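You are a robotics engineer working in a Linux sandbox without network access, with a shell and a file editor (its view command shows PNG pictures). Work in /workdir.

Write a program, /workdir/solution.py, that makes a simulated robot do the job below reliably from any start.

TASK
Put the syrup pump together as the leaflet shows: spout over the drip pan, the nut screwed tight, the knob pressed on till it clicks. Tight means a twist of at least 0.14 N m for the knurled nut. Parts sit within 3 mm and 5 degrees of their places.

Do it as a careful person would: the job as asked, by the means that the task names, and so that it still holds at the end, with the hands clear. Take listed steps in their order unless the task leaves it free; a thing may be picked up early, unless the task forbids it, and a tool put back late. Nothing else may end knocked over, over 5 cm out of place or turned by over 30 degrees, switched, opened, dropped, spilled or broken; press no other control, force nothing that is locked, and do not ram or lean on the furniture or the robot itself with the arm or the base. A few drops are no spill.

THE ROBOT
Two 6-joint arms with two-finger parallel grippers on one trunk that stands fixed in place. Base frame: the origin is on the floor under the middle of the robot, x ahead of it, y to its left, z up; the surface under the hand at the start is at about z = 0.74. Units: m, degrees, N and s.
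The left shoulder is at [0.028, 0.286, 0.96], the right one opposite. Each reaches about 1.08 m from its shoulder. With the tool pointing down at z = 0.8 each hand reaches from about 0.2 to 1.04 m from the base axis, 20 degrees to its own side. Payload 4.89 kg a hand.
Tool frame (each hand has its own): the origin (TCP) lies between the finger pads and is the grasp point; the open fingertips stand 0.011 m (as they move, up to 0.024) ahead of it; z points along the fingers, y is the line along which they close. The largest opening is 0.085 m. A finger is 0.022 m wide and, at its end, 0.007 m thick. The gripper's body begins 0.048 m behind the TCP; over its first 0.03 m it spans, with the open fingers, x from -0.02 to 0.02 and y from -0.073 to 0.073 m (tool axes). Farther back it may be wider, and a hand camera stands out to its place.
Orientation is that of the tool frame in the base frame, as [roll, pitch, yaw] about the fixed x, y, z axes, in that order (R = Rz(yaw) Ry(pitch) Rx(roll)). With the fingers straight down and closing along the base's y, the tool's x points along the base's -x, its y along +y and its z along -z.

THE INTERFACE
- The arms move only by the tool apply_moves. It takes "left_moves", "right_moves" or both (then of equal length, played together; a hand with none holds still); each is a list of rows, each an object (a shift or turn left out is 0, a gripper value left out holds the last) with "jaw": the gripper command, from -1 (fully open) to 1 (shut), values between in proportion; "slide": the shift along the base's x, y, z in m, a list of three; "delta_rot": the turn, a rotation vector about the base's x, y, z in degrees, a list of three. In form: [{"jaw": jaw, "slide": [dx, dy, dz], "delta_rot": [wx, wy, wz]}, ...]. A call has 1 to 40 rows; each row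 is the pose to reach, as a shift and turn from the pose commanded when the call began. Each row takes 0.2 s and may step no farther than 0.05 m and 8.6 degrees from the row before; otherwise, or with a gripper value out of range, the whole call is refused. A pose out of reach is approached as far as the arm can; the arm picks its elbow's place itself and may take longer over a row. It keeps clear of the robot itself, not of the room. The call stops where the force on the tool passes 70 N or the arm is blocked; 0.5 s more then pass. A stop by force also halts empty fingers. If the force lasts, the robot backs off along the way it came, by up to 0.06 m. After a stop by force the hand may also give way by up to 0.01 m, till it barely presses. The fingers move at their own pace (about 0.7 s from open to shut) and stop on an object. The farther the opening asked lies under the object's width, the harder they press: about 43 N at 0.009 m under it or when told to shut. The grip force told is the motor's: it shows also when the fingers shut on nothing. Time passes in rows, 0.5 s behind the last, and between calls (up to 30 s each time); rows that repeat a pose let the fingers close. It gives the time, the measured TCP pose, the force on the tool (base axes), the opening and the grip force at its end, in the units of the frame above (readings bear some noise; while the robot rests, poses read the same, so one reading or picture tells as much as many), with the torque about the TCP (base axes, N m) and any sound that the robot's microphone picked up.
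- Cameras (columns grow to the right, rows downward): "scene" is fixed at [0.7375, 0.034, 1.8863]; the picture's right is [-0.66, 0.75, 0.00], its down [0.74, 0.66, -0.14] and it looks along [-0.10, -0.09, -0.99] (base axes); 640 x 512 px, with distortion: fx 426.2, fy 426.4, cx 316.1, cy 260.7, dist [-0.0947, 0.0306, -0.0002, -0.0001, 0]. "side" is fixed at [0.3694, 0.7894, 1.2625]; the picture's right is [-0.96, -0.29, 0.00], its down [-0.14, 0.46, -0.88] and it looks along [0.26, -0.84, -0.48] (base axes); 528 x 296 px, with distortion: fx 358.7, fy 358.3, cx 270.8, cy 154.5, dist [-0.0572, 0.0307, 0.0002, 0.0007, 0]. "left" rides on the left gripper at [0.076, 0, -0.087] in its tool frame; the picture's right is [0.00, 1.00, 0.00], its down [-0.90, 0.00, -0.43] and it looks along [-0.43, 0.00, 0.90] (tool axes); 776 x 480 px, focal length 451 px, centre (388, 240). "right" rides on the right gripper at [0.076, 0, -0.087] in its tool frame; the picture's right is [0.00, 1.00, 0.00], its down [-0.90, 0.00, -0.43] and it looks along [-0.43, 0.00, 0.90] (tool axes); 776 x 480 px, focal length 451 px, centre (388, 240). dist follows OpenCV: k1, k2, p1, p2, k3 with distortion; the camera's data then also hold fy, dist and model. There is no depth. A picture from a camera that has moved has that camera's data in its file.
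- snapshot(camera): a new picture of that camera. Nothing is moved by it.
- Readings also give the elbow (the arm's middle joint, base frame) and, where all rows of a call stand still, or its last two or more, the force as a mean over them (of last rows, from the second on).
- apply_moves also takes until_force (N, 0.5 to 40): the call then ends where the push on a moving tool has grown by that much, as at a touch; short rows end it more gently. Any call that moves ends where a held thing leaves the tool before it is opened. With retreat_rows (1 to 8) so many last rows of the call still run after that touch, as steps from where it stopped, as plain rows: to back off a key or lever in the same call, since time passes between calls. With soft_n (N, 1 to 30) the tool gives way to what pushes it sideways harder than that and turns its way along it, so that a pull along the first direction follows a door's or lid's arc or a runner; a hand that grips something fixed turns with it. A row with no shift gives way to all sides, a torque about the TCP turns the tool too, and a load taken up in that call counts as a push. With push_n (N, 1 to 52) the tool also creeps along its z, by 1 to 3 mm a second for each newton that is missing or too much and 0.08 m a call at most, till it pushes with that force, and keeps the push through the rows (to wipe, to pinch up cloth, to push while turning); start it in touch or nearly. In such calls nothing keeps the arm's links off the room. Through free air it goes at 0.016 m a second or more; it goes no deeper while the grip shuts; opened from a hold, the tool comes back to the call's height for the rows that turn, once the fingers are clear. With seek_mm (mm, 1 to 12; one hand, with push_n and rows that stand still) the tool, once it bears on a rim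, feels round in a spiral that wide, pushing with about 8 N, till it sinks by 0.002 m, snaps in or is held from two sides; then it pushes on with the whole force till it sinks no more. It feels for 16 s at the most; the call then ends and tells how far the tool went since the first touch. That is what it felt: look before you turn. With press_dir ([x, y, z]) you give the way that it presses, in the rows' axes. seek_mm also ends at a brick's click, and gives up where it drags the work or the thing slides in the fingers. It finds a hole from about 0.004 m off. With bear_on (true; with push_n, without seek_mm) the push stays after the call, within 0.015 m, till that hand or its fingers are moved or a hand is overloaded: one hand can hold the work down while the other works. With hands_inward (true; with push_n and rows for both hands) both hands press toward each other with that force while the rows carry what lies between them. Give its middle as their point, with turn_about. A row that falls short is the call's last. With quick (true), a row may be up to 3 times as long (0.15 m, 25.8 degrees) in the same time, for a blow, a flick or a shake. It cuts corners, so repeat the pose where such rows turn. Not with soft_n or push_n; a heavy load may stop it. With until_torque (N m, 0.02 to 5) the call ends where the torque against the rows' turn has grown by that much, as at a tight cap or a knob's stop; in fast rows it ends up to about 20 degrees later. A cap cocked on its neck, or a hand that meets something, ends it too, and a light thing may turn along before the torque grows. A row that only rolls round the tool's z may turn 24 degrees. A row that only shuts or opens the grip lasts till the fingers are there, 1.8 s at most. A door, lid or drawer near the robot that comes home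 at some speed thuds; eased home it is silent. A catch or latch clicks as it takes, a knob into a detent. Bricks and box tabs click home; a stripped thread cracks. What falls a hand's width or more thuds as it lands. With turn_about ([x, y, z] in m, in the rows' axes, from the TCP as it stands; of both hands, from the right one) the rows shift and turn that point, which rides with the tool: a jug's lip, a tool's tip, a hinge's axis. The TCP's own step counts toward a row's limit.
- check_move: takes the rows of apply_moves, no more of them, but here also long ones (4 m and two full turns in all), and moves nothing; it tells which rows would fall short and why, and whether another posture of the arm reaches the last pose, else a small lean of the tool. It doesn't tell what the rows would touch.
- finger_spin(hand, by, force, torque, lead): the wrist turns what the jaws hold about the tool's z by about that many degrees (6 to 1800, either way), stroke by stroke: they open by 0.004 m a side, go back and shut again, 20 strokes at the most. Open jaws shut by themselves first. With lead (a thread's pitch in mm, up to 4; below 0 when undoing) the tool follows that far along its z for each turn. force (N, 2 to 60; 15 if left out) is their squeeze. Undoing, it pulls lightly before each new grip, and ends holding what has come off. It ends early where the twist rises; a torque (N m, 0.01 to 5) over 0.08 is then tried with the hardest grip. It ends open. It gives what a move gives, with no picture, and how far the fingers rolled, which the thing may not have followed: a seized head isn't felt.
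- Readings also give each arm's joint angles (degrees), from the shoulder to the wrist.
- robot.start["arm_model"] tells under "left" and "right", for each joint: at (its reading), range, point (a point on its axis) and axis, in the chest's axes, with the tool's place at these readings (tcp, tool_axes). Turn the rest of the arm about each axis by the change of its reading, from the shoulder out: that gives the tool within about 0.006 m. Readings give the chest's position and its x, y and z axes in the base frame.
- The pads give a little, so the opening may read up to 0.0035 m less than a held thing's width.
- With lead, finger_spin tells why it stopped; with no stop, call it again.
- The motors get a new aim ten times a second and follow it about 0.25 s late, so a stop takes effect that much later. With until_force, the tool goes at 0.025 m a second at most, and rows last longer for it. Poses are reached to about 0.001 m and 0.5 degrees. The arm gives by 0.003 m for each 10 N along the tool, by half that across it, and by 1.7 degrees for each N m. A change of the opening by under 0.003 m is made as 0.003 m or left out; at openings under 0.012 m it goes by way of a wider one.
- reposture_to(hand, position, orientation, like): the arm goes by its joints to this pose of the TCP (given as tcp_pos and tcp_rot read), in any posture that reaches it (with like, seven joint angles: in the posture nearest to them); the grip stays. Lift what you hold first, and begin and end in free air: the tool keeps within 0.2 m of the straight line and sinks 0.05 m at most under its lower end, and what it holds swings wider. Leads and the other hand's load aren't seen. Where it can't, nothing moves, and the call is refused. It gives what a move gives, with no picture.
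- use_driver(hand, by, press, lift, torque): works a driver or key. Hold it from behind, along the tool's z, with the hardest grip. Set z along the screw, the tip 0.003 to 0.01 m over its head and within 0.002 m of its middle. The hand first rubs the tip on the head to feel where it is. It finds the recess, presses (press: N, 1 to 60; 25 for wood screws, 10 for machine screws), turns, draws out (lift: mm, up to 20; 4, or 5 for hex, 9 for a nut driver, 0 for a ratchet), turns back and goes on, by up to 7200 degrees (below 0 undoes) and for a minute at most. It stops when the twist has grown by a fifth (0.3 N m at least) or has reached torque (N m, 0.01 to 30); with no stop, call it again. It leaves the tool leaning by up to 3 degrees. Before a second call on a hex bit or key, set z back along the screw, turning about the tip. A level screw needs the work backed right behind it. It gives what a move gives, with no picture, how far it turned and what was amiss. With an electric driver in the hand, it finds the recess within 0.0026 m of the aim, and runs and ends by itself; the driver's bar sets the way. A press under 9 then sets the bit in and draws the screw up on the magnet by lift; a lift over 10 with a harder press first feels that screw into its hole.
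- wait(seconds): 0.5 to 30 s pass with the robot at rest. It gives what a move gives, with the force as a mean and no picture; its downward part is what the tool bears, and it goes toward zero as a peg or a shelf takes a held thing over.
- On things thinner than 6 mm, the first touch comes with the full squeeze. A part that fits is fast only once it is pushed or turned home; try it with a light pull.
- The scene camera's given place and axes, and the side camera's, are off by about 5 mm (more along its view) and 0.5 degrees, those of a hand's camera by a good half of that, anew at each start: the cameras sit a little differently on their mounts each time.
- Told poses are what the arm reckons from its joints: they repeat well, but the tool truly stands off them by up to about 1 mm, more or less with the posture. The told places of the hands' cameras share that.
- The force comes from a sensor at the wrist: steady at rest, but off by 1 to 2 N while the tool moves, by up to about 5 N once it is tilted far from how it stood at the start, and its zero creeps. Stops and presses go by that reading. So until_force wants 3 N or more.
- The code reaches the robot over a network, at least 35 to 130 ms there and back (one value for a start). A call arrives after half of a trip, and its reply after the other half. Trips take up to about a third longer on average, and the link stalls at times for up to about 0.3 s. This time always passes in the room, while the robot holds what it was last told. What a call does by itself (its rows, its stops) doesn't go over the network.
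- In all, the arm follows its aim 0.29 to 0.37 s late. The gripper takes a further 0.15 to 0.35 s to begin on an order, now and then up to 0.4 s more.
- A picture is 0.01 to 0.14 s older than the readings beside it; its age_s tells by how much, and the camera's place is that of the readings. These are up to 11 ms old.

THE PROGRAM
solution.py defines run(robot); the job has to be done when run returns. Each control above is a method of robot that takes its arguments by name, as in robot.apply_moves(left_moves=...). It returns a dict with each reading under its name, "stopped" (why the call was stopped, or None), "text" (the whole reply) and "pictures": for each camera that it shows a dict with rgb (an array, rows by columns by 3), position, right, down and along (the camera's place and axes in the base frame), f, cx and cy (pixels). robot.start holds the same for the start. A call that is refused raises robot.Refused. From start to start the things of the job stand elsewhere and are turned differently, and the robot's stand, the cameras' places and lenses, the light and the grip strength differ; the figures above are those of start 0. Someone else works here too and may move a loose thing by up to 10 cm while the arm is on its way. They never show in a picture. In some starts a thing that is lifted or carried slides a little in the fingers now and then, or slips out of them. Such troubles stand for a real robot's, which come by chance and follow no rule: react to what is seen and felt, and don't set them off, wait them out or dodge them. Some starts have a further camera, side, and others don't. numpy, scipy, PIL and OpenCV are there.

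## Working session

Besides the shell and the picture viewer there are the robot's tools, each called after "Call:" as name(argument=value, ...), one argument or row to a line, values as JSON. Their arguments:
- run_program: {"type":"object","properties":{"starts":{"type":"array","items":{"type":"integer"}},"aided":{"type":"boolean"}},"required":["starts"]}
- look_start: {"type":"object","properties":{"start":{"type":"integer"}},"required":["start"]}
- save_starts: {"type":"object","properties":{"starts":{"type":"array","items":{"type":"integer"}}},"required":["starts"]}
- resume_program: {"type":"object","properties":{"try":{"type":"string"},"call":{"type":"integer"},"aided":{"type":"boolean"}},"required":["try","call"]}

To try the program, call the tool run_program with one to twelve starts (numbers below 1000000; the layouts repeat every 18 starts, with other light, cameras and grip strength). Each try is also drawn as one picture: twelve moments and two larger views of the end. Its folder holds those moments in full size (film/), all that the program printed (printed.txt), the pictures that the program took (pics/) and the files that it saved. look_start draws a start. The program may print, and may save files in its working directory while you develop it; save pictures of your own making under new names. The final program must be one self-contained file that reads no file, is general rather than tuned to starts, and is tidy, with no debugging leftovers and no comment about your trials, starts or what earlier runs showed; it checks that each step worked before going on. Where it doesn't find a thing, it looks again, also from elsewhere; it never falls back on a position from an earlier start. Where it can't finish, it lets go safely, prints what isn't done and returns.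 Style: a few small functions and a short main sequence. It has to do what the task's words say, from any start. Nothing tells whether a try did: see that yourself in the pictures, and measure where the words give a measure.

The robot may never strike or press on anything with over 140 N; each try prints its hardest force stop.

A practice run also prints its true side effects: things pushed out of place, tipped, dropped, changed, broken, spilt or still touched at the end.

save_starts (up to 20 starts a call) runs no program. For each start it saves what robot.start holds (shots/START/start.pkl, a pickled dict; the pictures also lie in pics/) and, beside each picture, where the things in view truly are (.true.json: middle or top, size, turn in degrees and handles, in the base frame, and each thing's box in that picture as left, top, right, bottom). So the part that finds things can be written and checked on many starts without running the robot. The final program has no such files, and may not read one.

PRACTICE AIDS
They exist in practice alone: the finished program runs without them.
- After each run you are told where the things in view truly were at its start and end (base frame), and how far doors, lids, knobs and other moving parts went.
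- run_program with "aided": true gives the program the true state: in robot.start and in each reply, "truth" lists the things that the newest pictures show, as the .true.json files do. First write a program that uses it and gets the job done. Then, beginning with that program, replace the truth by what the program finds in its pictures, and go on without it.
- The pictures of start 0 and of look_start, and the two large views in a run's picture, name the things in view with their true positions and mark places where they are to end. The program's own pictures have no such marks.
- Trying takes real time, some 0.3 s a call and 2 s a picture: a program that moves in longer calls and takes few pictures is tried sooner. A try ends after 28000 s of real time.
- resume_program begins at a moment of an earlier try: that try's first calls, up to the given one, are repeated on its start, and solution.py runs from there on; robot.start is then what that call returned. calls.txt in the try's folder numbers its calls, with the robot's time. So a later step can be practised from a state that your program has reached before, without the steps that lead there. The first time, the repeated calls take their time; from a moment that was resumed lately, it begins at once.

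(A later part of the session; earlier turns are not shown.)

View /workdir/pics/m0.png

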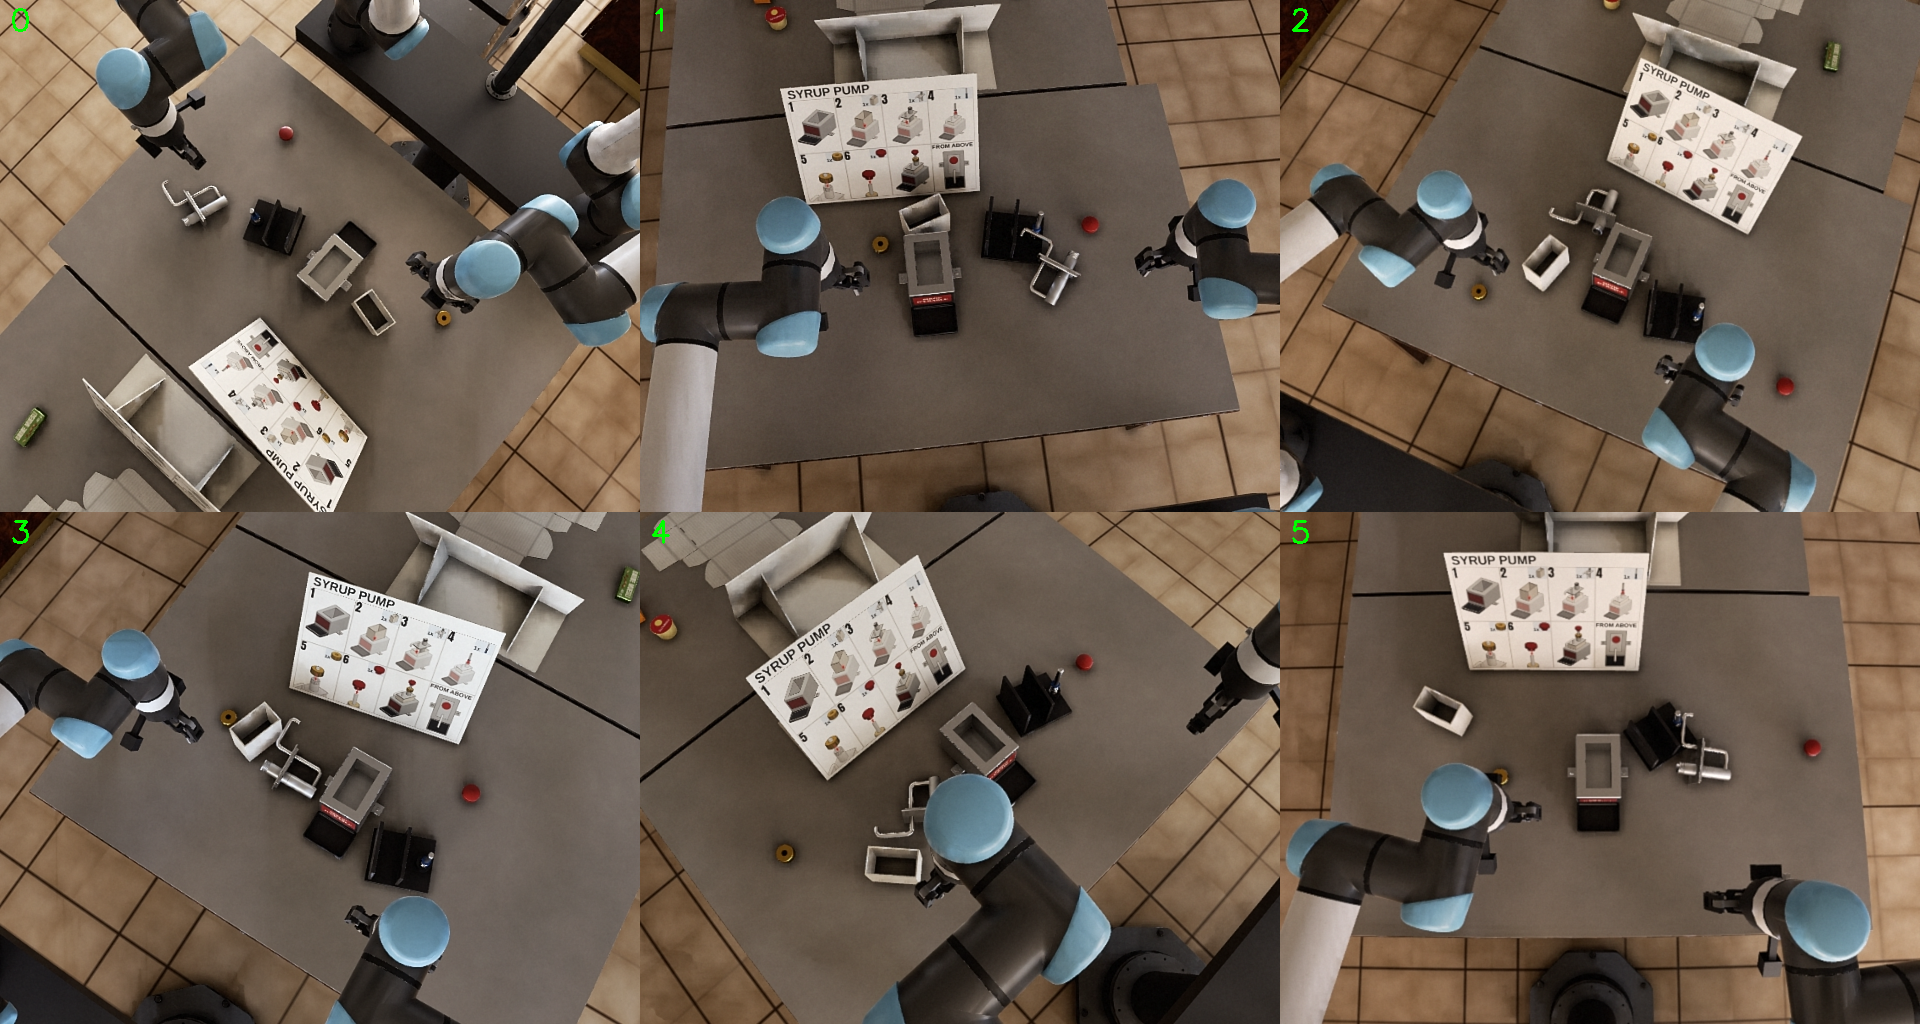

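View /workdir/pics/m1.png

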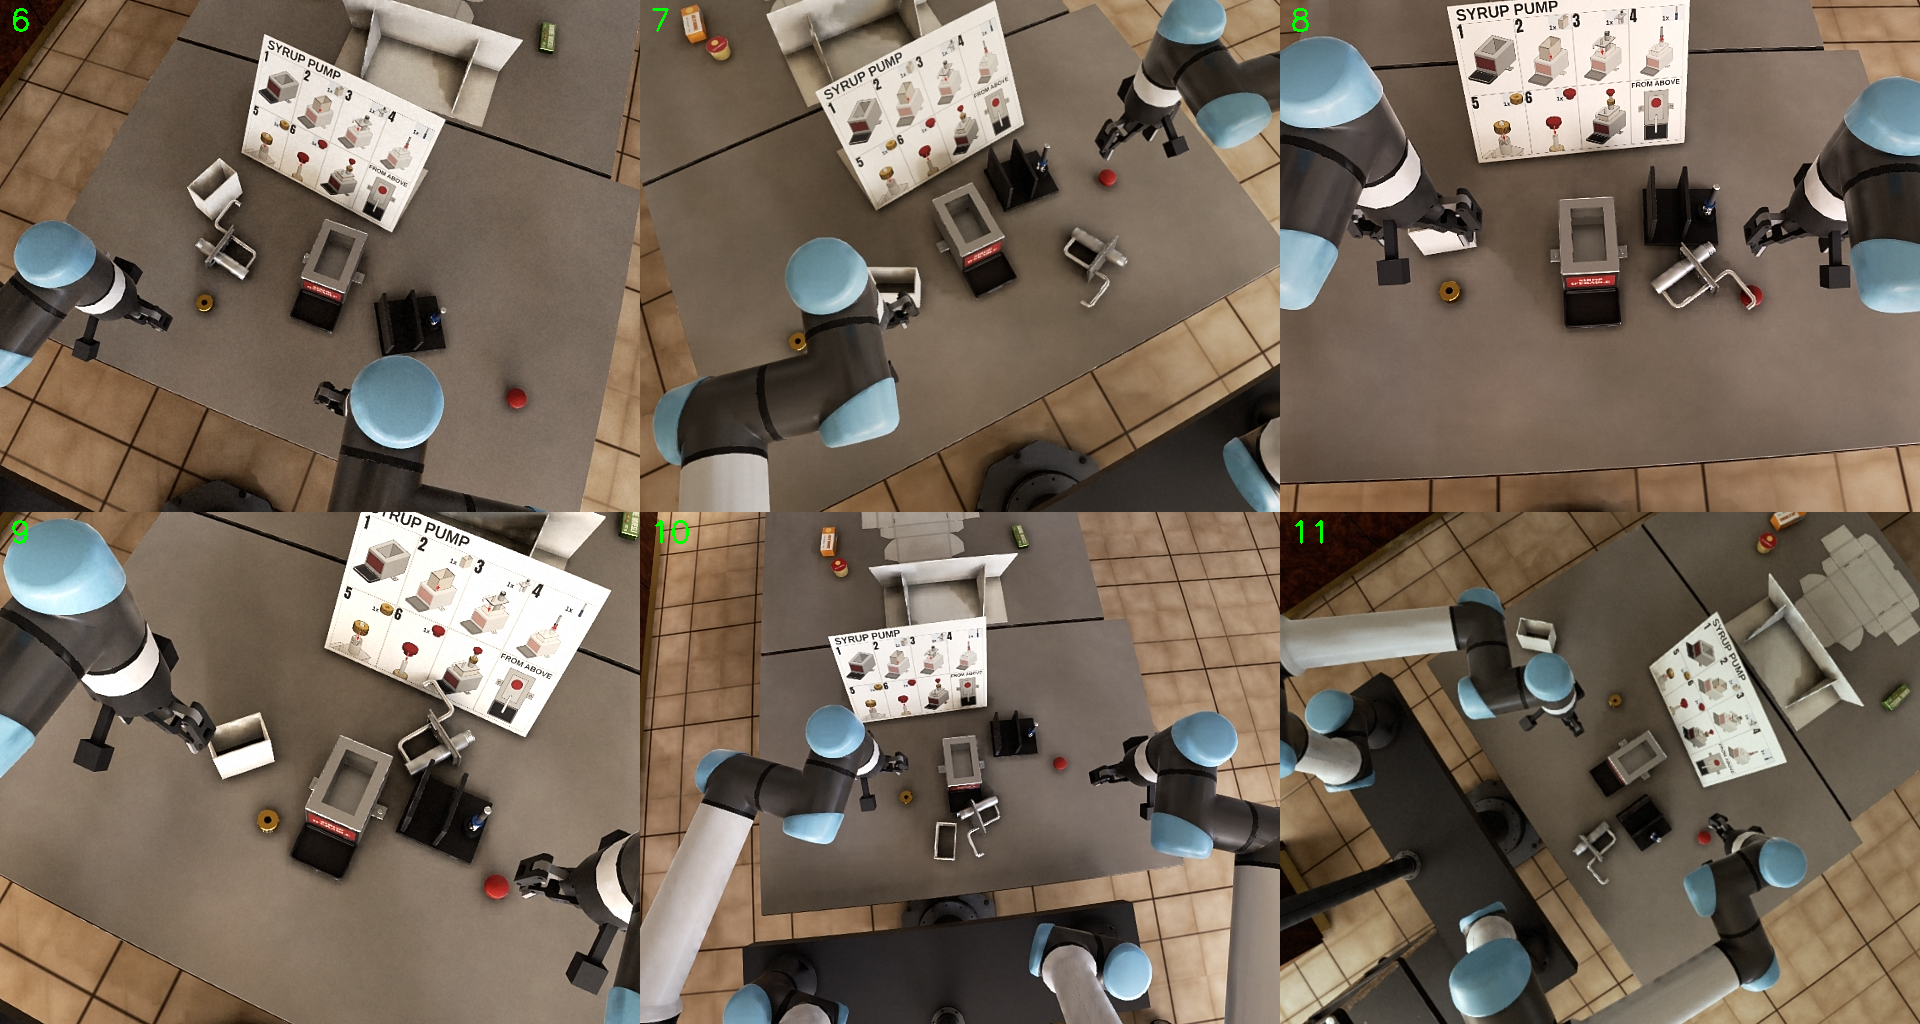

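View /workdir/pics/m2.png

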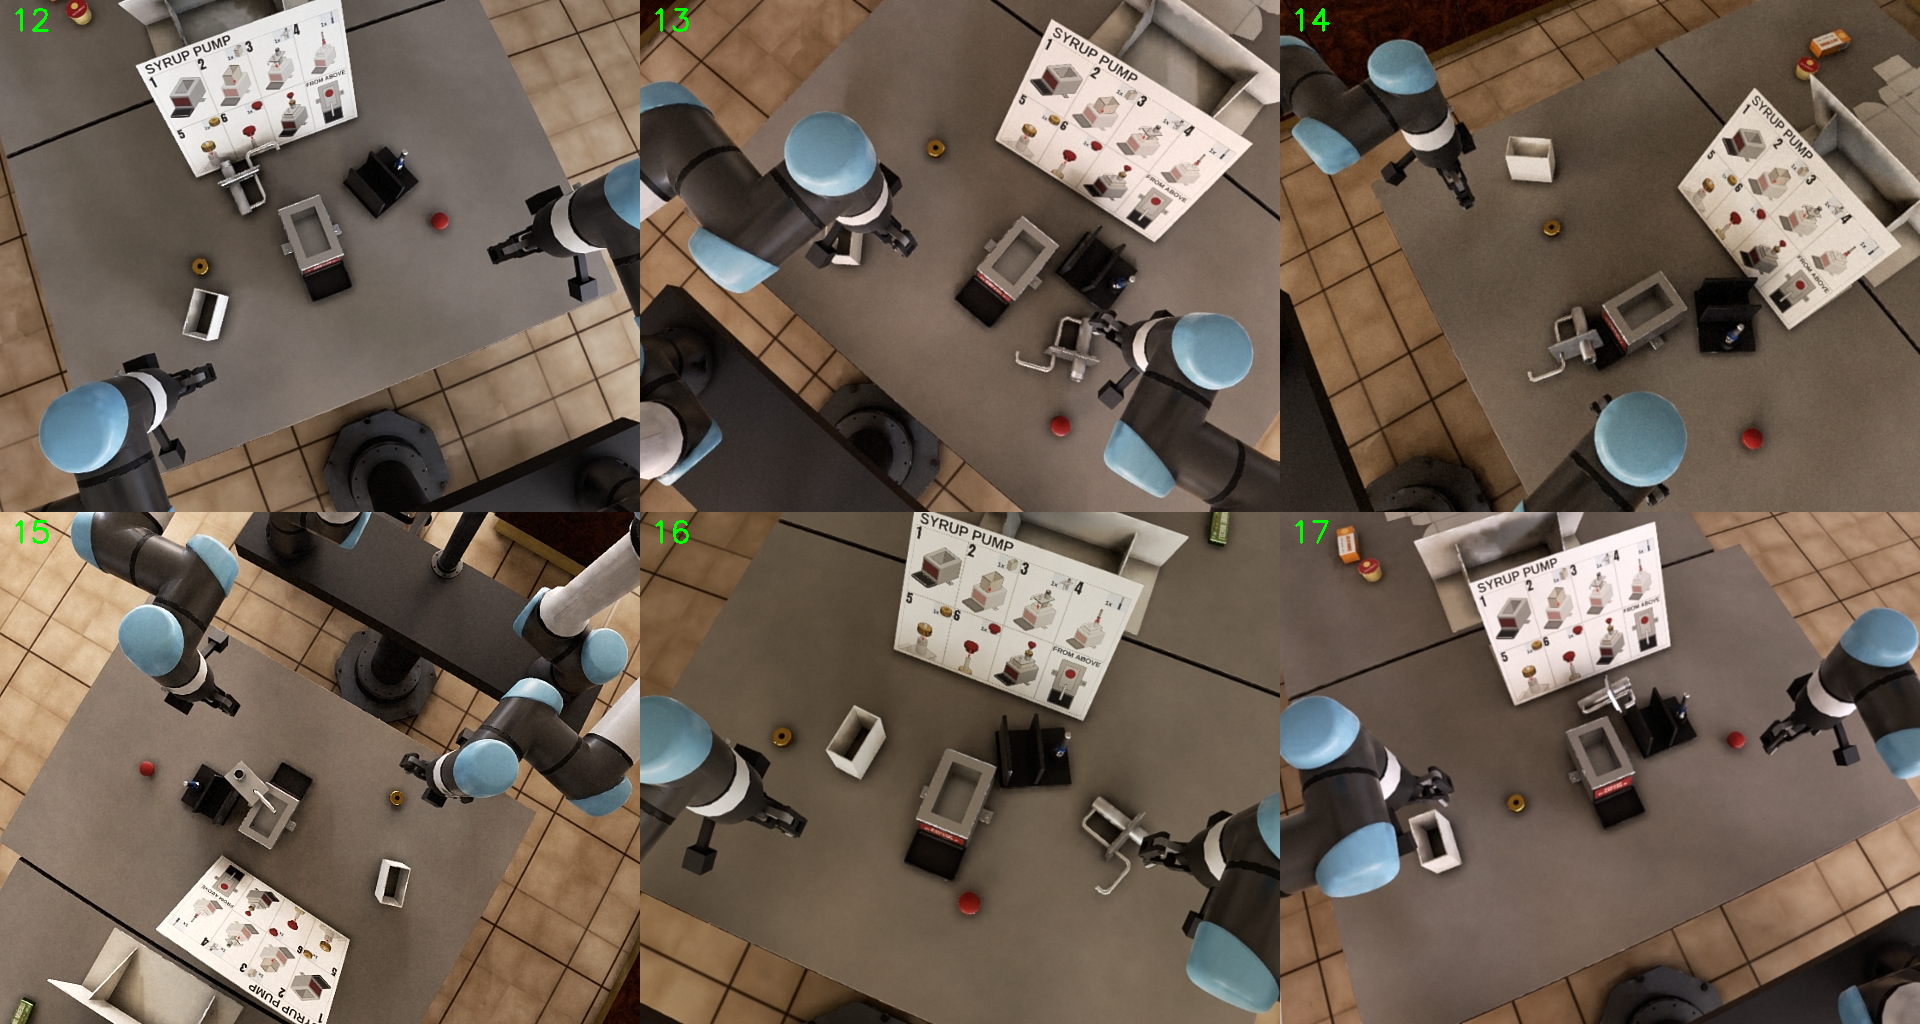

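```bash
cd /workdir; python3 -c "
import json,glob
for name in ['syrup jar','pump body','plunger','knurled nut','pump knob','pump stand']:
  print(name)
  for i in range(18):
    d={}
    for f in glob.glob(f'shots/{i}/pics/*.true.json'):
        for t in json.load(open(f))['things']: d[t['name']]=t
    t=d.get(name)
    print('  ',i,{k:v for k,v in t.items() if k not in('name','box')} if t else None)
names=set()
for f in glob.glob('shots/*/pics/*.true.json'):
    for t in json.load(open(f))['things']: names.add(t['name'])
print(names)
"
```

```text
syrup jar
   0 {'centre': [0.633, 0.136, 0.79], 'size': [0.056, 0.1, 0.1], 'yaw': -14.0, 'tilt': 0, 'foot_top_z': [0.74, 0.84]}
   1 {'centre': [0.837, 0.078, 0.79], 'size': [0.056, 0.1, 0.1], 'yaw': 20.0, 'tilt': 0, 'foot_top_z': [0.74, 0.84]}
   2 {'centre': [0.691, 0.046, 0.79], 'size': [0.056, 0.1, 0.1], 'yaw': 74.0, 'tilt': 0, 'foot_top_z': [0.74, 0.84]}
   3 {'centre': [0.82, 0.186, 0.79], 'size': [0.056, 0.1, 0.1], 'yaw': 71.0, 'tilt': 0, 'foot_top_z': [0.74, 0.84]}
   4 {'centre': [0.743, 0.335, 0.79], 'size': [0.056, 0.1, 0.1], 'yaw': 133.0, 'tilt': 0, 'foot_top_z': [0.74, 0.84]}
   5 {'centre': [0.908, 0.342, 0.79], 'size': [0.056, 0.1, 0.1], 'yaw': 154.0, 'tilt': 0, 'foot_top_z': [0.74, 0.84]}
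   6 {'centre': [0.884, 0.245, 0.79], 'size': [0.056, 0.1, 0.1], 'yaw': -111.0, 'tilt': 0, 'foot_top_z': [0.74, 0.84]}
   7 {'centre': [0.663, 0.127, 0.79], 'size': [0.056, 0.1, 0.1], 'yaw': -27.0, 'tilt': 0, 'foot_top_z': [0.74, 0.84]}
   8 {'centre': [0.768, 0.194, 0.79], 'size': [0.056, 0.1, 0.1], 'yaw': -173.0, 'tilt': 0, 'foot_top_z': [0.74, 0.84]}
   9 {'centre': [0.714, 0.235, 0.79], 'size': [0.056, 0.1, 0.1], 'yaw': -136.0, 'tilt': 0, 'foot_top_z': [0.74, 0.84]}
   10 {'centre': [0.397, -0.048, 0.79], 'size': [0.056, 0.1, 0.1], 'yaw': 80.0, 'tilt': 0, 'foot_top_z': [0.74, 0.84]}
   11 {'centre': [0.632, 0.367, 0.79], 'size': [0.056, 0.1, 0.1], 'yaw': 45.0, 'tilt': 0, 'foot_top_z': [0.74, 0.84]}
   12 {'centre': [0.738, 0.258, 0.79], 'size': [0.056, 0.1, 0.1], 'yaw': 55.0, 'tilt': 0, 'foot_top_z': [0.74, 0.84]}
   13 {'centre': [0.479, 0.334, 0.79], 'size': [0.056, 0.1, 0.1], 'yaw': 127.0, 'tilt': 0, 'foot_top_z': [0.74, 0.84]}
   14 {'centre': [0.803, 0.537, 0.79], 'size': [0.056, 0.1, 0.1], 'yaw': 53.0, 'tilt': 0, 'foot_top_z': [0.74, 0.84]}
   15 {'centre': [0.761, 0.296, 0.79], 'size': [0.056, 0.1, 0.1], 'yaw': -73.0, 'tilt': 0, 'foot_top_z': [0.74, 0.84]}
   16 {'centre': [0.748, 0.195, 0.79], 'size': [0.056, 0.1, 0.1], 'yaw': 84.0, 'tilt': 0, 'foot_top_z': [0.74, 0.84]}
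   17 {'centre': [0.683, 0.315, 0.79], 'size': [0.056, 0.1, 0.1], 'yaw': 89.0, 'tilt': 0, 'foot_top_z': [0.74, 0.84]}
pump body
   0 {'centre': [0.712, -0.427, 0.766], 'size': [0.06, 0.166, 0.133], 'yaw': -15.0, 'tilt': 79, 'foot_top_z': [0.724, 0.808]}
   1 {'centre': [0.703, -0.175, 0.772], 'size': [0.06, 0.166, 0.133], 'yaw': 167.0, 'tilt': 77, 'foot_top_z': [0.721, 0.823]}
   2 {'centre': [0.881, 0.023, 0.766], 'size': [0.06, 0.166, 0.133], 'yaw': -177.0, 'tilt': 79, 'foot_top_z': [0.724, 0.808]}
   3 {'centre': [0.821, 0.077, 0.766], 'size': [0.06, 0.166, 0.133], 'yaw': 93.0, 'tilt': 79, 'foot_top_z': [0.724, 0.808]}
   4 {'centre': [0.816, 0.225, 0.766], 'size': [0.06, 0.166, 0.133], 'yaw': 142.0, 'tilt': 79, 'foot_top_z': [0.724, 0.808]}
   5 {'centre': [0.817, -0.273, 0.772], 'size': [0.06, 0.166, 0.133], 'yaw': 63.0, 'tilt': 77, 'foot_top_z': [0.721, 0.823]}
   6 {'centre': [0.793, 0.158, 0.766], 'size': [0.06, 0.166, 0.133], 'yaw': 78.0, 'tilt': 79, 'foot_top_z': [0.724, 0.808]}
   7 {'centre': [0.534, -0.262, 0.766], 'size': [0.06, 0.166, 0.133], 'yaw': -157.0, 'tilt': 79, 'foot_top_z': [0.724, 0.808]}
   8 {'centre': [0.631, -0.267, 0.766], 'size': [0.06, 0.166, 0.133], 'yaw': -58.0, 'tilt': 79, 'foot_top_z': [0.724, 0.808]}
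   9 {'centre': [0.89, -0.05, 0.766], 'size': [0.06, 0.166, 0.133], 'yaw': 142.0, 'tilt': 79, 'foot_top_z': [0.724, 0.808]}
   10 {'centre': [0.437, -0.165, 0.765], 'size': [0.06, 0.166, 0.133], 'yaw': -99.0, 'tilt': 71, 'foot_top_z': [0.701, 0.829]}
   11 {'centre': [0.425, -0.297, 0.766], 'size': [0.06, 0.166, 0.133], 'yaw': 7.0, 'tilt': 79, 'foot_top_z': [0.724, 0.808]}
   12 {'centre': [0.998, 0.052, 0.766], 'size': [0.06, 0.166, 0.133], 'yaw': 3.0, 'tilt': 79, 'foot_top_z': [0.724, 0.808]}
   13 {'centre': [0.597, -0.146, 0.766], 'size': [0.06, 0.166, 0.133], 'yaw': -156.0, 'tilt': 79, 'foot_top_z': [0.724, 0.808]}
   14 {'centre': [0.642, 0.119, 0.765], 'size': [0.06, 0.166, 0.133], 'yaw': -76.0, 'tilt': 70, 'foot_top_z': [0.699, 0.832]}
   15 {'centre': [0.737, -0.129, 0.821], 'size': [0.06, 0.166, 0.133], 'yaw': 165.0, 'tilt': 8, 'foot_top_z': [0.746, 0.896]}
   16 {'centre': [0.751, -0.307, 0.766], 'size': [0.06, 0.166, 0.133], 'yaw': -112.0, 'tilt': 79, 'foot_top_z': [0.724, 0.808]}
   17 {'centre': [0.834, -0.136, 0.807], 'size': [0.06, 0.166, 0.133], 'yaw': -163.0, 'tilt': 70, 'foot_top_z': [0.711, 0.903]}
plunger
   0 {'centre': [0.647, -0.256, 0.805], 'size': [0.02, 0.02, 0.115], 'yaw': -69.0, 'tilt': 0, 'foot_top_z': [0.748, 0.863]}
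   1 {'centre': [0.79, -0.173, 0.806], 'size': [0.02, 0.02, 0.115], 'yaw': -103.0, 'tilt': 9, 'foot_top_z': [0.747, 0.865]}
   2 {'centre': [0.713, -0.334, 0.805], 'size': [0.02, 0.02, 0.115], 'yaw': -76.0, 'tilt': 0, 'foot_top_z': [0.748, 0.863]}
   3 {'centre': [0.761, -0.277, 0.805], 'size': [0.02, 0.02, 0.115], 'yaw': -71.0, 'tilt': 0, 'foot_top_z': [0.748, 0.863]}
   4 {'centre': [0.806, -0.199, 0.805], 'size': [0.02, 0.02, 0.115], 'yaw': -105.0, 'tilt': 0, 'foot_top_z': [0.748, 0.863]}
   5 {'centre': [0.882, -0.204, 0.806], 'size': [0.02, 0.02, 0.115], 'yaw': -56.0, 'tilt': 9, 'foot_top_z': [0.747, 0.865]}
   6 {'centre': [0.778, -0.314, 0.805], 'size': [0.02, 0.02, 0.115], 'yaw': -62.0, 'tilt': 0, 'foot_top_z': [0.748, 0.863]}
   7 {'centre': [0.782, -0.293, 0.805], 'size': [0.02, 0.02, 0.115], 'yaw': -94.0, 'tilt': 0, 'foot_top_z': [0.748, 0.863]}
   8 {'centre': [0.783, -0.297, 0.805], 'size': [0.02, 0.02, 0.115], 'yaw': -93.0, 'tilt': 0, 'foot_top_z': [0.748, 0.863]}
   9 {'centre': [0.755, -0.188, 0.805], 'size': [0.02, 0.02, 0.115], 'yaw': -90.0, 'tilt': 0, 'foot_top_z': [0.748, 0.863]}
   10 {'centre': [0.694, -0.344, 0.805], 'size': [0.02, 0.02, 0.115], 'yaw': -92.0, 'tilt': 0, 'foot_top_z': [0.748, 0.863]}
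   11 {'centre': [0.584, -0.348, 0.805], 'size': [0.02, 0.02, 0.115], 'yaw': -88.0, 'tilt': 0, 'foot_top_z': [0.748, 0.863]}
   12 {'centre': [0.905, -0.271, 0.805], 'size': [0.02, 0.02, 0.115], 'yaw': -70.0, 'tilt': 0, 'foot_top_z': [0.748, 0.863]}
   13 {'centre': [0.773, -0.167, 0.805], 'size': [0.02, 0.02, 0.115], 'yaw': -89.0, 'tilt': 0, 'foot_top_z': [0.748, 0.863]}
   14 {'centre': [0.946, -0.059, 0.805], 'size': [0.02, 0.02, 0.115], 'yaw': -121.0, 'tilt': 0, 'foot_top_z': [0.748, 0.863]}
   15 {'centre': [0.805, -0.288, 0.805], 'size': [0.02, 0.02, 0.115], 'yaw': -90.0, 'tilt': 0, 'foot_top_z': [0.748, 0.863]}
   16 {'centre': [0.884, -0.167, 0.805], 'size': [0.02, 0.02, 0.115], 'yaw': -64.0, 'tilt': 0, 'foot_top_z': [0.748, 0.863]}
   17 {'centre': [0.755, -0.288, 0.805], 'size': [0.02, 0.02, 0.115], 'yaw': -90.0, 'tilt': 0, 'foot_top_z': [0.748, 0.863]}
knurled nut
   0 {'centre': [0.515, 0.292, 0.749], 'size': [0.038, 0.038, 0.018], 'yaw': 163.0, 'tilt': 0, 'foot_top_z': [0.74, 0.758]}
   1 {'centre': [0.805, 0.188, 0.749], 'size': [0.038, 0.038, 0.018], 'yaw': -164.0, 'tilt': 0, 'foot_top_z': [0.74, 0.758]}
   2 {'centre': [0.57, 0.175, 0.749], 'size': [0.038, 0.038, 0.018], 'yaw': 37.0, 'tilt': 0, 'foot_top_z': [0.74, 0.758]}
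   3 {'centre': [0.826, 0.274, 0.749], 'size': [0.038, 0.038, 0.018], 'yaw': 115.0, 'tilt': 0, 'foot_top_z': [0.74, 0.758]}
   4 {'centre': [0.928, 0.489, 0.749], 'size': [0.038, 0.038, 0.018], 'yaw': 55.0, 'tilt': 0, 'foot_top_z': [0.74, 0.758]}
   5 {'centre': [0.759, 0.211, 0.749], 'size': [0.038, 0.038, 0.018], 'yaw': -10.0, 'tilt': 0, 'foot_top_z': [0.74, 0.758]}
   6 {'centre': [0.638, 0.164, 0.749], 'size': [0.038, 0.038, 0.018], 'yaw': 173.0, 'tilt': 0, 'foot_top_z': [0.74, 0.758]}
   7 {'centre': [0.659, 0.353, 0.749], 'size': [0.038, 0.038, 0.018], 'yaw': 72.0, 'tilt': 0, 'foot_top_z': [0.74, 0.758]}
   8 {'centre': [0.656, 0.186, 0.749], 'size': [0.038, 0.038, 0.018], 'yaw': 168.0, 'tilt': 0, 'foot_top_z': [0.74, 0.758]}
   9 {'centre': [0.622, 0.14, 0.749], 'size': [0.038, 0.038, 0.018], 'yaw': 88.0, 'tilt': 0, 'foot_top_z': [0.74, 0.758]}
   10 {'centre': [0.543, 0.058, 0.749], 'size': [0.038, 0.038, 0.018], 'yaw': 146.0, 'tilt': 0, 'foot_top_z': [0.74, 0.758]}
   11 {'centre': [0.723, 0.067, 0.749], 'size': [0.038, 0.038, 0.018], 'yaw': 0.0, 'tilt': 0, 'foot_top_z': [0.74, 0.758]}
   12 {'centre': [0.851, 0.243, 0.749], 'size': [0.038, 0.038, 0.018], 'yaw': -27.0, 'tilt': 0, 'foot_top_z': [0.74, 0.758]}
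   13 {'centre': [0.76, 0.326, 0.749], 'size': [0.038, 0.038, 0.018], 'yaw': 168.0, 'tilt': 0, 'foot_top_z': [0.74, 0.758]}
   14 {'centre': [0.761, 0.37, 0.749], 'size': [0.038, 0.038, 0.018], 'yaw': -165.0, 'tilt': 0, 'foot_top_z': [0.74, 0.758]}
   15 {'centre': [0.557, 0.204, 0.749], 'size': [0.038, 0.038, 0.018], 'yaw': 64.0, 'tilt': 0, 'foot_top_z': [0.74, 0.758]}
   16 {'centre': [0.714, 0.352, 0.749], 'size': [0.038, 0.038, 0.018], 'yaw': -52.0, 'tilt': 0, 'foot_top_z': [0.74, 0.758]}
   17 {'centre': [0.71, 0.133, 0.749], 'size': [0.038, 0.038, 0.018], 'yaw': 30.0, 'tilt': 0, 'foot_top_z': [0.74, 0.758]}
pump knob
   0 {'centre': [0.411, -0.365, 0.754], 'size': [0.04, 0.04, 0.028], 'yaw': -57.0, 'tilt': 0, 'foot_top_z': [0.74, 0.768]}
   1 {'centre': [0.801, -0.308, 0.754], 'size': [0.04, 0.04, 0.028], 'yaw': 17.0, 'tilt': 0, 'foot_top_z': [0.74, 0.768]}
   2 {'centre': [0.642, -0.586, 0.754], 'size': [0.04, 0.04, 0.028], 'yaw': -123.0, 'tilt': 0, 'foot_top_z': [0.74, 0.768]}
   3 {'centre': [0.957, -0.293, 0.754], 'size': [0.04, 0.04, 0.028], 'yaw': -10.0, 'tilt': 0, 'foot_top_z': [0.74, 0.768]}
   4 {'centre': [0.811, -0.318, 0.754], 'size': [0.04, 0.04, 0.028], 'yaw': -4.0, 'tilt': 0, 'foot_top_z': [0.74, 0.768]}
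   5 {'centre': [0.826, -0.541, 0.754], 'size': [0.04, 0.04, 0.028], 'yaw': 18.0, 'tilt': 0, 'foot_top_z': [0.74, 0.768]}
   6 {'centre': [0.685, -0.529, 0.754], 'size': [0.04, 0.04, 0.028], 'yaw': 59.0, 'tilt': 0, 'foot_top_z': [0.74, 0.768]}
   7 {'centre': [0.697, -0.424, 0.754], 'size': [0.04, 0.04, 0.028], 'yaw': 18.0, 'tilt': 0, 'foot_top_z': [0.74, 0.768]}
   8 {'centre': [0.614, -0.357, 0.754], 'size': [0.04, 0.04, 0.028], 'yaw': 143.0, 'tilt': 0, 'foot_top_z': [0.74, 0.768]}
   9 {'centre': [0.675, -0.261, 0.754], 'size': [0.04, 0.04, 0.028], 'yaw': -166.0, 'tilt': 0, 'foot_top_z': [0.74, 0.768]}
   10 {'centre': [0.594, -0.424, 0.754], 'size': [0.04, 0.04, 0.028], 'yaw': 40.0, 'tilt': 0, 'foot_top_z': [0.74, 0.768]}
   11 {'centre': [0.712, -0.443, 0.754], 'size': [0.04, 0.04, 0.028], 'yaw': -151.0, 'tilt': 0, 'foot_top_z': [0.74, 0.768]}
   12 {'centre': [0.75, -0.316, 0.754], 'size': [0.04, 0.04, 0.028], 'yaw': 147.0, 'tilt': 0, 'foot_top_z': [0.74, 0.768]}
   13 {'centre': [0.47, -0.256, 0.754], 'size': [0.04, 0.04, 0.028], 'yaw': 128.0, 'tilt': 0, 'foot_top_z': [0.74, 0.768]}
   14 {'centre': [0.868, -0.245, 0.754], 'size': [0.04, 0.04, 0.028], 'yaw': -161.0, 'tilt': 0, 'foot_top_z': [0.74, 0.768]}
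   15 {'centre': [0.838, -0.434, 0.754], 'size': [0.04, 0.04, 0.028], 'yaw': 113.0, 'tilt': 0, 'foot_top_z': [0.74, 0.768]}
   16 {'centre': [0.555, -0.112, 0.754], 'size': [0.04, 0.04, 0.028], 'yaw': -177.0, 'tilt': 0, 'foot_top_z': [0.74, 0.768]}
   17 {'centre': [0.65, -0.383, 0.754], 'size': [0.04, 0.04, 0.028], 'yaw': -106.0, 'tilt': 0, 'foot_top_z': [0.74, 0.768]}
pump stand
   0 {'centre': [0.63, -0.211, 0.79], 'size': [0.14, 0.12, 0.1], 'yaw': -69.0, 'tilt': 0, 'foot_top_z': [0.74, 0.84]}
   1 {'centre': [0.793, -0.123, 0.79], 'size': [0.14, 0.12, 0.1], 'yaw': -103.0, 'tilt': 0, 'foot_top_z': [0.74, 0.84]}
   2 {'centre': [0.702, -0.288, 0.79], 'size': [0.14, 0.12, 0.1], 'yaw': -76.0, 'tilt': 0, 'foot_top_z': [0.74, 0.84]}
   3 {'centre': [0.745, -0.232, 0.79], 'size': [0.14, 0.12, 0.1], 'yaw': -71.0, 'tilt': 0, 'foot_top_z': [0.74, 0.84]}
   4 {'centre': [0.818, -0.153, 0.79], 'size': [0.14, 0.12, 0.1], 'yaw': -105.0, 'tilt': 0, 'foot_top_z': [0.74, 0.84]}
   5 None
   6 {'centre': [0.755, -0.272, 0.79], 'size': [0.14, 0.12, 0.1], 'yaw': -62.0, 'tilt': 0, 'foot_top_z': [0.74, 0.84]}
   7 {'centre': [0.785, -0.245, 0.79], 'size': [0.14, 0.12, 0.1], 'yaw': -94.0, 'tilt': 0, 'foot_top_z': [0.74, 0.84]}
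   8 {'centre': [0.786, -0.249, 0.79], 'size': [0.14, 0.12, 0.1], 'yaw': -93.0, 'tilt': 0, 'foot_top_z': [0.74, 0.84]}
   9 {'centre': [0.755, -0.14, 0.79], 'size': [0.14, 0.12, 0.1], 'yaw': -90.0, 'tilt': 0, 'foot_top_z': [0.74, 0.84]}
   10 {'centre': [0.696, -0.296, 0.79], 'size': [0.14, 0.12, 0.1], 'yaw': -92.0, 'tilt': 0, 'foot_top_z': [0.74, 0.84]}
   11 {'centre': [0.583, -0.3, 0.79], 'size': [0.14, 0.12, 0.1], 'yaw': -88.0, 'tilt': 0, 'foot_top_z': [0.74, 0.84]}
   12 {'centre': [0.889, -0.226, 0.79], 'size': [0.14, 0.12, 0.1], 'yaw': -70.0, 'tilt': 0, 'foot_top_z': [0.74, 0.84]}
   13 {'centre': [0.772, -0.119, 0.79], 'size': [0.14, 0.12, 0.1], 'yaw': -89.0, 'tilt': 0, 'foot_top_z': [0.74, 0.84]}
   14 None
   15 {'centre': [0.805, -0.24, 0.79], 'size': [0.14, 0.12, 0.1], 'yaw': -90.0, 'tilt': 0, 'foot_top_z': [0.74, 0.84]}
   16 {'centre': [0.863, -0.124, 0.79], 'size': [0.14, 0.12, 0.1], 'yaw': -64.0, 'tilt': 0, 'foot_top_z': [0.74, 0.84]}
   17 {'centre': [0.755, -0.24, 0.79], 'size': [0.14, 0.12, 0.1], 'yaw': -90.0, 'tilt': 0, 'foot_top_z': [0.74, 0.84]}
{'pump knob', 'leaflet', 'plunger', 'pump body', 'knurled nut', 'syrup jar', 'pump stand'}
```

Call:
look_start(
  start=15,
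)

```text
clock: 0.0
left_tcp_pos: [0.5266, 0.1923, 1.0569]
left_tcp_rot: [-180.0, 0.0, -180.0]
left_ft_force: [0.0, 0.0, 0.0]
left_moment: [0.0, 0.0, 0.0]
left_gripper_width: 0.0853
left_finger_force: 0.0
left_joint angles: [11.0, 2.5, 0.0, 100.1, 102.6, 90.0, 11.0]
left_elbow: [0.0772, 0.4101, 1.385]
right_tcp_pos: [0.6116, -0.2608, 1.1161]
right_tcp_rot: [180.0, 0.0, 179.9]
right_ft_force: [0.0, 0.0, 0.0]
right_moment: [0.0, 0.0, 0.0]
right_gripper_width: 0.0853
right_finger_force: 0.0
right_joint angles: [2.6, 9.0, 0.0, 84.1, 93.2, 90.0, 2.7]
right_elbow: [0.126, -0.4099, 1.38]
chest position: [0.0001, -0.0001, 0.9601]
chest axes: [[1.0, -0.0002, 0.0], [0.0002, 1.0, 0.0], [0.0, 0.0, 1.0]]
pictures: runs/002_start15/pics/000_scene.png, runs/002_start15/pics/000_right.png, runs/002_start15/pics/000_left.png, runs/002_start15/pics/000_side.png
```

View /workdir/runs/002_start15/pics/000_right.png

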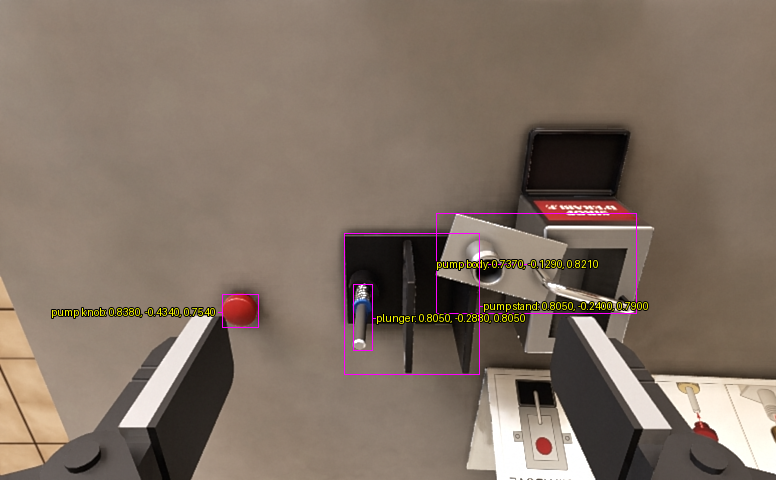

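View /workdir/runs/002_start15/pics/000_side.png

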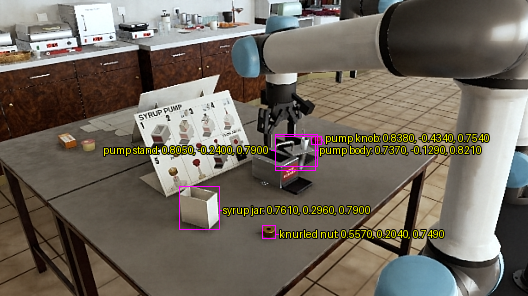

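```bash
cd /workdir; grep -l leaflet shots/*/pics/*.true.json | head; python3 -c "
import json,glob
for f in sorted(glob.glob('shots/*/pics/*.true.json')):
    for t in json.load(open(f))['things']:
        if t['name']=='leaflet': print(f,t)
"
python3 -c "
import cv2,numpy as np,pickle
ims=[]
for i in [1,5,10,14,15,17]:
    s=pickle.load(open(f'shots/{i}/start.pkl','rb'))
    import json
    t=[t for t in json.load(open(f'shots/{i}/pics/000_scene.true.json'))['things'] if t['name']=='pump body'][0]
    b=t['box']; cx=(b[0]+b[2])//2; cy=(b[1]+b[3])//2
    im=s['pictures']['scene']['rgb'][:,:,::-1][cy-75:cy+75,cx-75:cx+75]
    im=cv2.resize(im,(600,600),interpolation=cv2.INTER_CUBIC)
    cv2.putText(im,str(i),(10,30),0,1,(0,255,0),2)
    ims.append(im)
cv2.imwrite(f'pics/m0.png',np.vstack([np.hstack(ims[:3]),np.hstack(ims[3:])]))
"
```

```text
shots/10/pics/000_left.true.json
shots/10/pics/000_right.true.json
shots/10/pics/000_scene.true.json
shots/10/pics/000_side.true.json
shots/11/pics/000_left.true.json
shots/11/pics/000_right.true.json
shots/11/pics/000_scene.true.json
shots/11/pics/000_side.true.json
shots/10/pics/000_left.true.json {'name': 'leaflet', 'centre': [0.902, -0.013, 0.873], 'size': [0.42, 0.193, 0.265], 'yaw': -89.0, 'tilt': 0, 'foot_top_z': [0.74, 1.005], 'box': [103, 335, 513, 480]}
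shots/10/pics/000_right.true.json {'name': 'leaflet', 'centre': [0.902, -0.013, 0.873], 'size': [0.42, 0.193, 0.265], 'yaw': -89.0, 'tilt': 0, 'foot_top_z': [0.74, 1.005], 'box': [524, 366, 776, 480]}
shots/10/pics/000_scene.true.json {'name': 'leaflet', 'centre': [0.902, -0.013, 0.873], 'size': [0.42, 0.193, 0.265], 'yaw': -89.0, 'tilt': 0, 'foot_top_z': [0.74, 1.005], 'box': [187, 104, 347, 211]}
shots/10/pics/000_side.true.json {'name': 'leaflet', 'centre': [0.902, -0.013, 0.873], 'size': [0.42, 0.193, 0.265], 'yaw': -89.0, 'tilt': 0, 'foot_top_z': [0.74, 1.005], 'box': [286, 95, 417, 202]}
shots/11/pics/000_left.true.json {'name': 'leaflet', 'centre': [0.934, -0.126, 0.873], 'size': [0.42, 0.193, 0.265], 'yaw': -100.0, 'tilt': 0, 'foot_top_z': [0.74, 1.005], 'box': [0, 366, 419, 480]}
shots/11/pics/000_right.true.json {'name': 'leaflet', 'centre': [0.934, -0.126, 0.873], 'size': [0.42, 0.193, 0.265], 'yaw': -100.0, 'tilt': 0, 'foot_top_z': [0.74, 1.005], 'box': [432, 237, 776, 480]}
shots/11/pics/000_scene.true.json {'name': 'leaflet', 'centre': [0.934, -0.126, 0.873], 'size': [0.42, 0.193, 0.265], 'yaw': -100.0, 'tilt': 0, 'foot_top_z': [0.74, 1.005], 'box': [369, 98, 507, 275]}
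shots/11/pics/000_side.true.json {'name': 'leaflet', 'centre': [0.934, -0.126, 0.873], 'size': [0.42, 0.193, 0.265], 'yaw': -100.0, 'tilt': 0, 'foot_top_z': [0.74, 1.005], 'box': [82, 64, 223, 192]}
```

View /workdir/pics/m0.png

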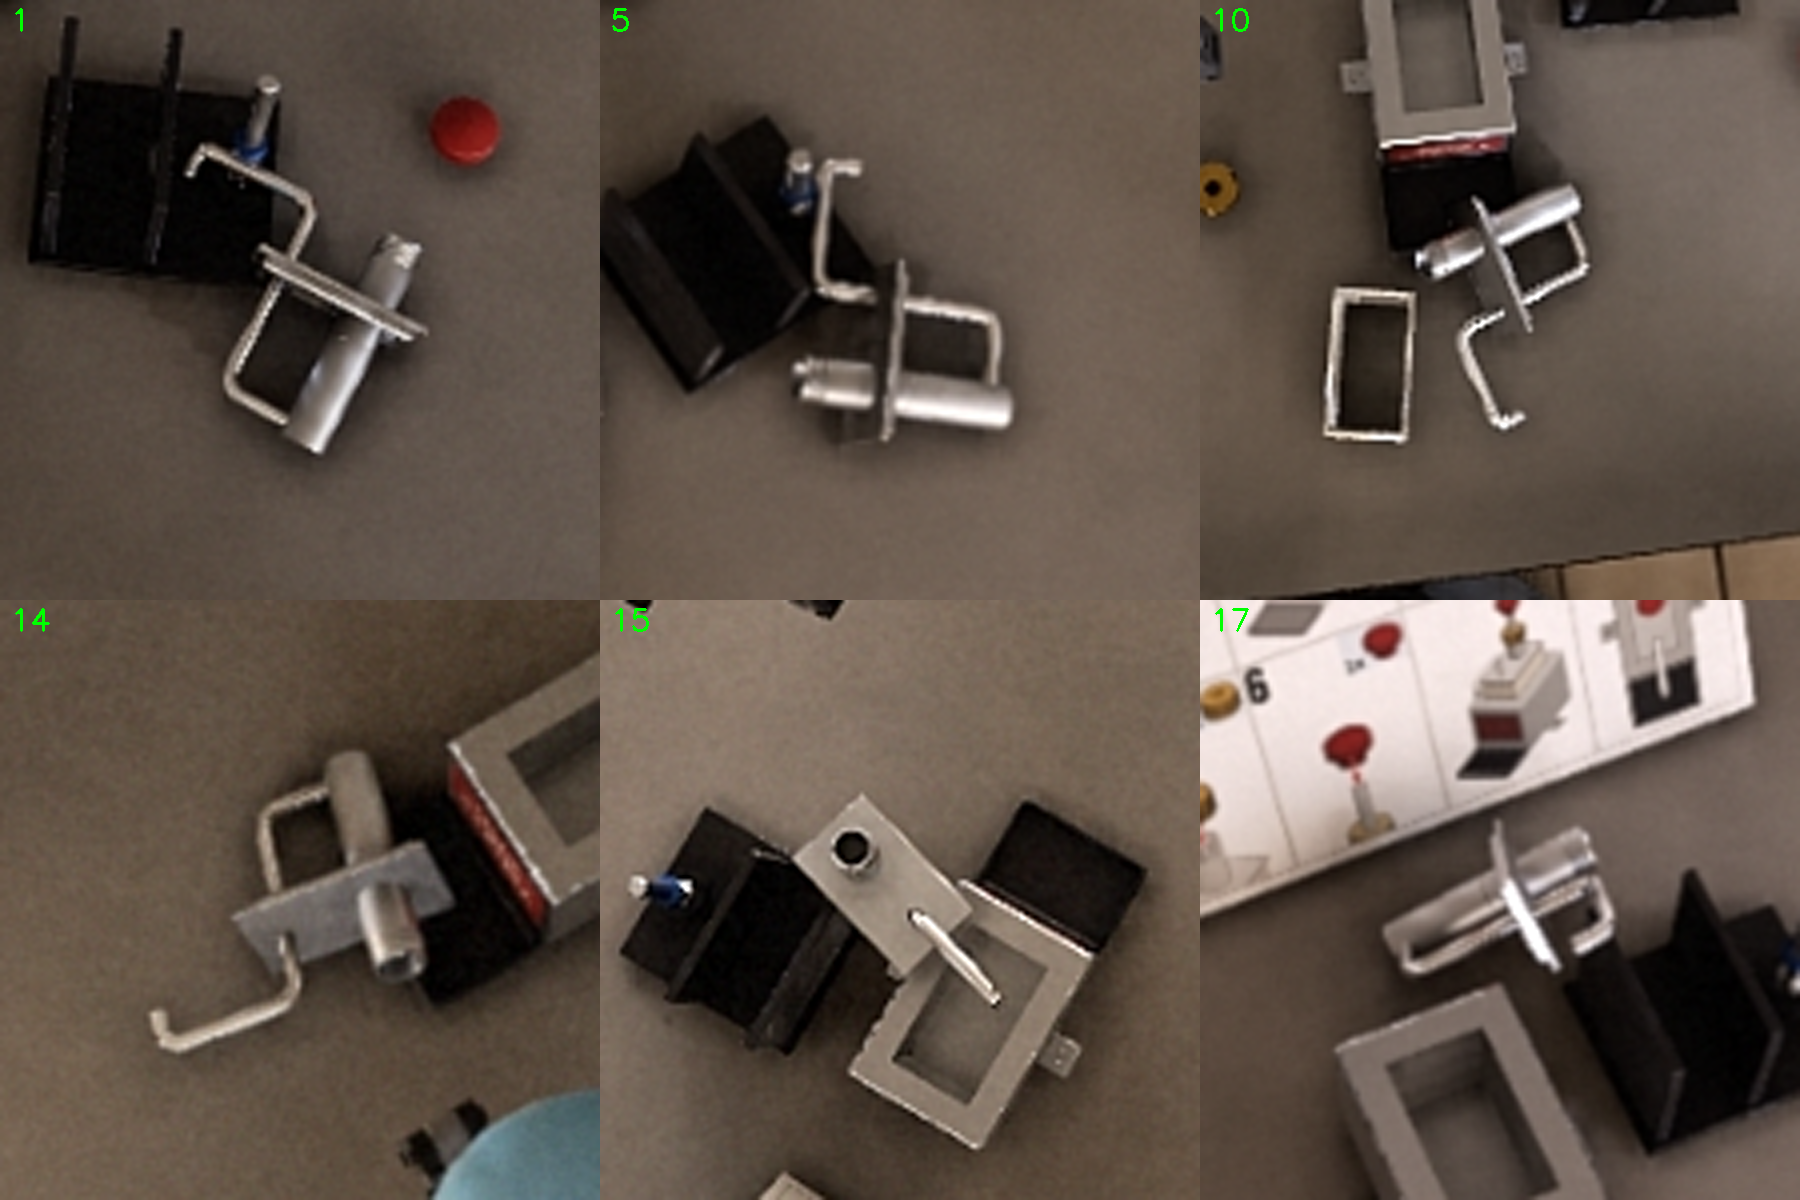

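```bash
mkdir -p /workdir/dev; cd /workdir; cat > dev/base.py <<'EOF'
import numpy as np, cv2, pickle
from scipy.spatial.transform import Rotation as Rot
CAM_AT = np.array([0.076, 0, -0.087])
CAM_AX = np.array([[0, 1, 0], [-0.902, 0, -0.4316], [-0.4316, 0, 0.902]]).T   # columns right, down, along
def unit(v): v=np.asarray(v,float); return v/np.linalg.norm(v)
def Rz(d): return Rot.from_euler('z',d,degrees=True).as_matrix()
def Ry(d): return Rot.from_euler('y',d,degrees=True).as_matrix()
def Rx(d): return Rot.from_euler('x',d,degrees=True).as_matrix()
DOWN=np.diag([-1.,1,-1])
class Bot:
    def __init__(s, robot):
        s.r=robot; s.last=robot.start
    def call(s,name,**k):
        o=getattr(s.r,name)(**k)
        if 'left_tcp_pos' in o: s.last=o
        return o
    def pose(s,h):
        return np.array(s.last[h+'_tcp_pos']), Rot.from_euler('xyz',s.last[h+'_tcp_rot'],degrees=True).as_matrix()
    def go(s,h,p,R=None,jaw=None,step=0.045,turn=8.0,**k):
        p0,R0=s.pose(h)
        R=R0 if R is None else R
        d=np.asarray(p)-p0; w=Rot.from_matrix(R@R0.T).as_rotvec(degrees=True)
        n=max(1,int(np.ceil(max(np.linalg.norm(d)/step,np.linalg.norm(w)/turn))))
        while n>0:
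            m=min(n,40)
            rows=[dict(slide=(d*(i+1)/n).tolist(),delta_rot=(w*(i+1)/n).tolist()) for i in range(m)]
            if jaw is not None:
                for r in rows: r['jaw']=jaw
            o=s.call('apply_moves',**{h+'_moves':rows},**k)
            if o['stopped']: print('STOP',o['stopped']); break
            d=d*(1-m/n); w=w*(1-m/n); n-=m
        return o
    def view(s,h,target,dist,az,el):
        """camera looks at target from dist, heading az, el degrees below horizontal"""
        R=Rz(az)@Ry(el-64.43)@DOWN
        al=R@CAM_AX[:,2]
        p=np.asarray(target)-al*dist-R@CAM_AT
        return p,R
EOF
cat dev/base.py > solution.py; cat >> solution.py <<'EOF'
def run(robot):
    b=Bot(robot)
    o=b.go('right',[0.5,-0.45,1.15])
    print(o['text']); print(o.keys(), o['pictures'].keys())
    for t,d,az,el in [((0.93,0.03,0.83),0.42,0,35),((0.95,0.13,0.87),0.28,0,35),((0.95,-0.07,0.87),0.28,0,35)]:
        p,R=b.view('left',t,d,az,el)
        o=b.go('left',p,R)
        print(p,o['left_tcp_pos'],o['left_tcp_rot'])
        o=b.call('snapshot',camera='left')
        print(o['text'])
    o=b.call('check_move',left_moves=[dict(slide=[0.5,0,0],delta_rot=[0,0,0])])
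    print(o)
    o=b.call('wait',seconds=0.5)
    print(o)
EOF
```

```text
(no output)
```

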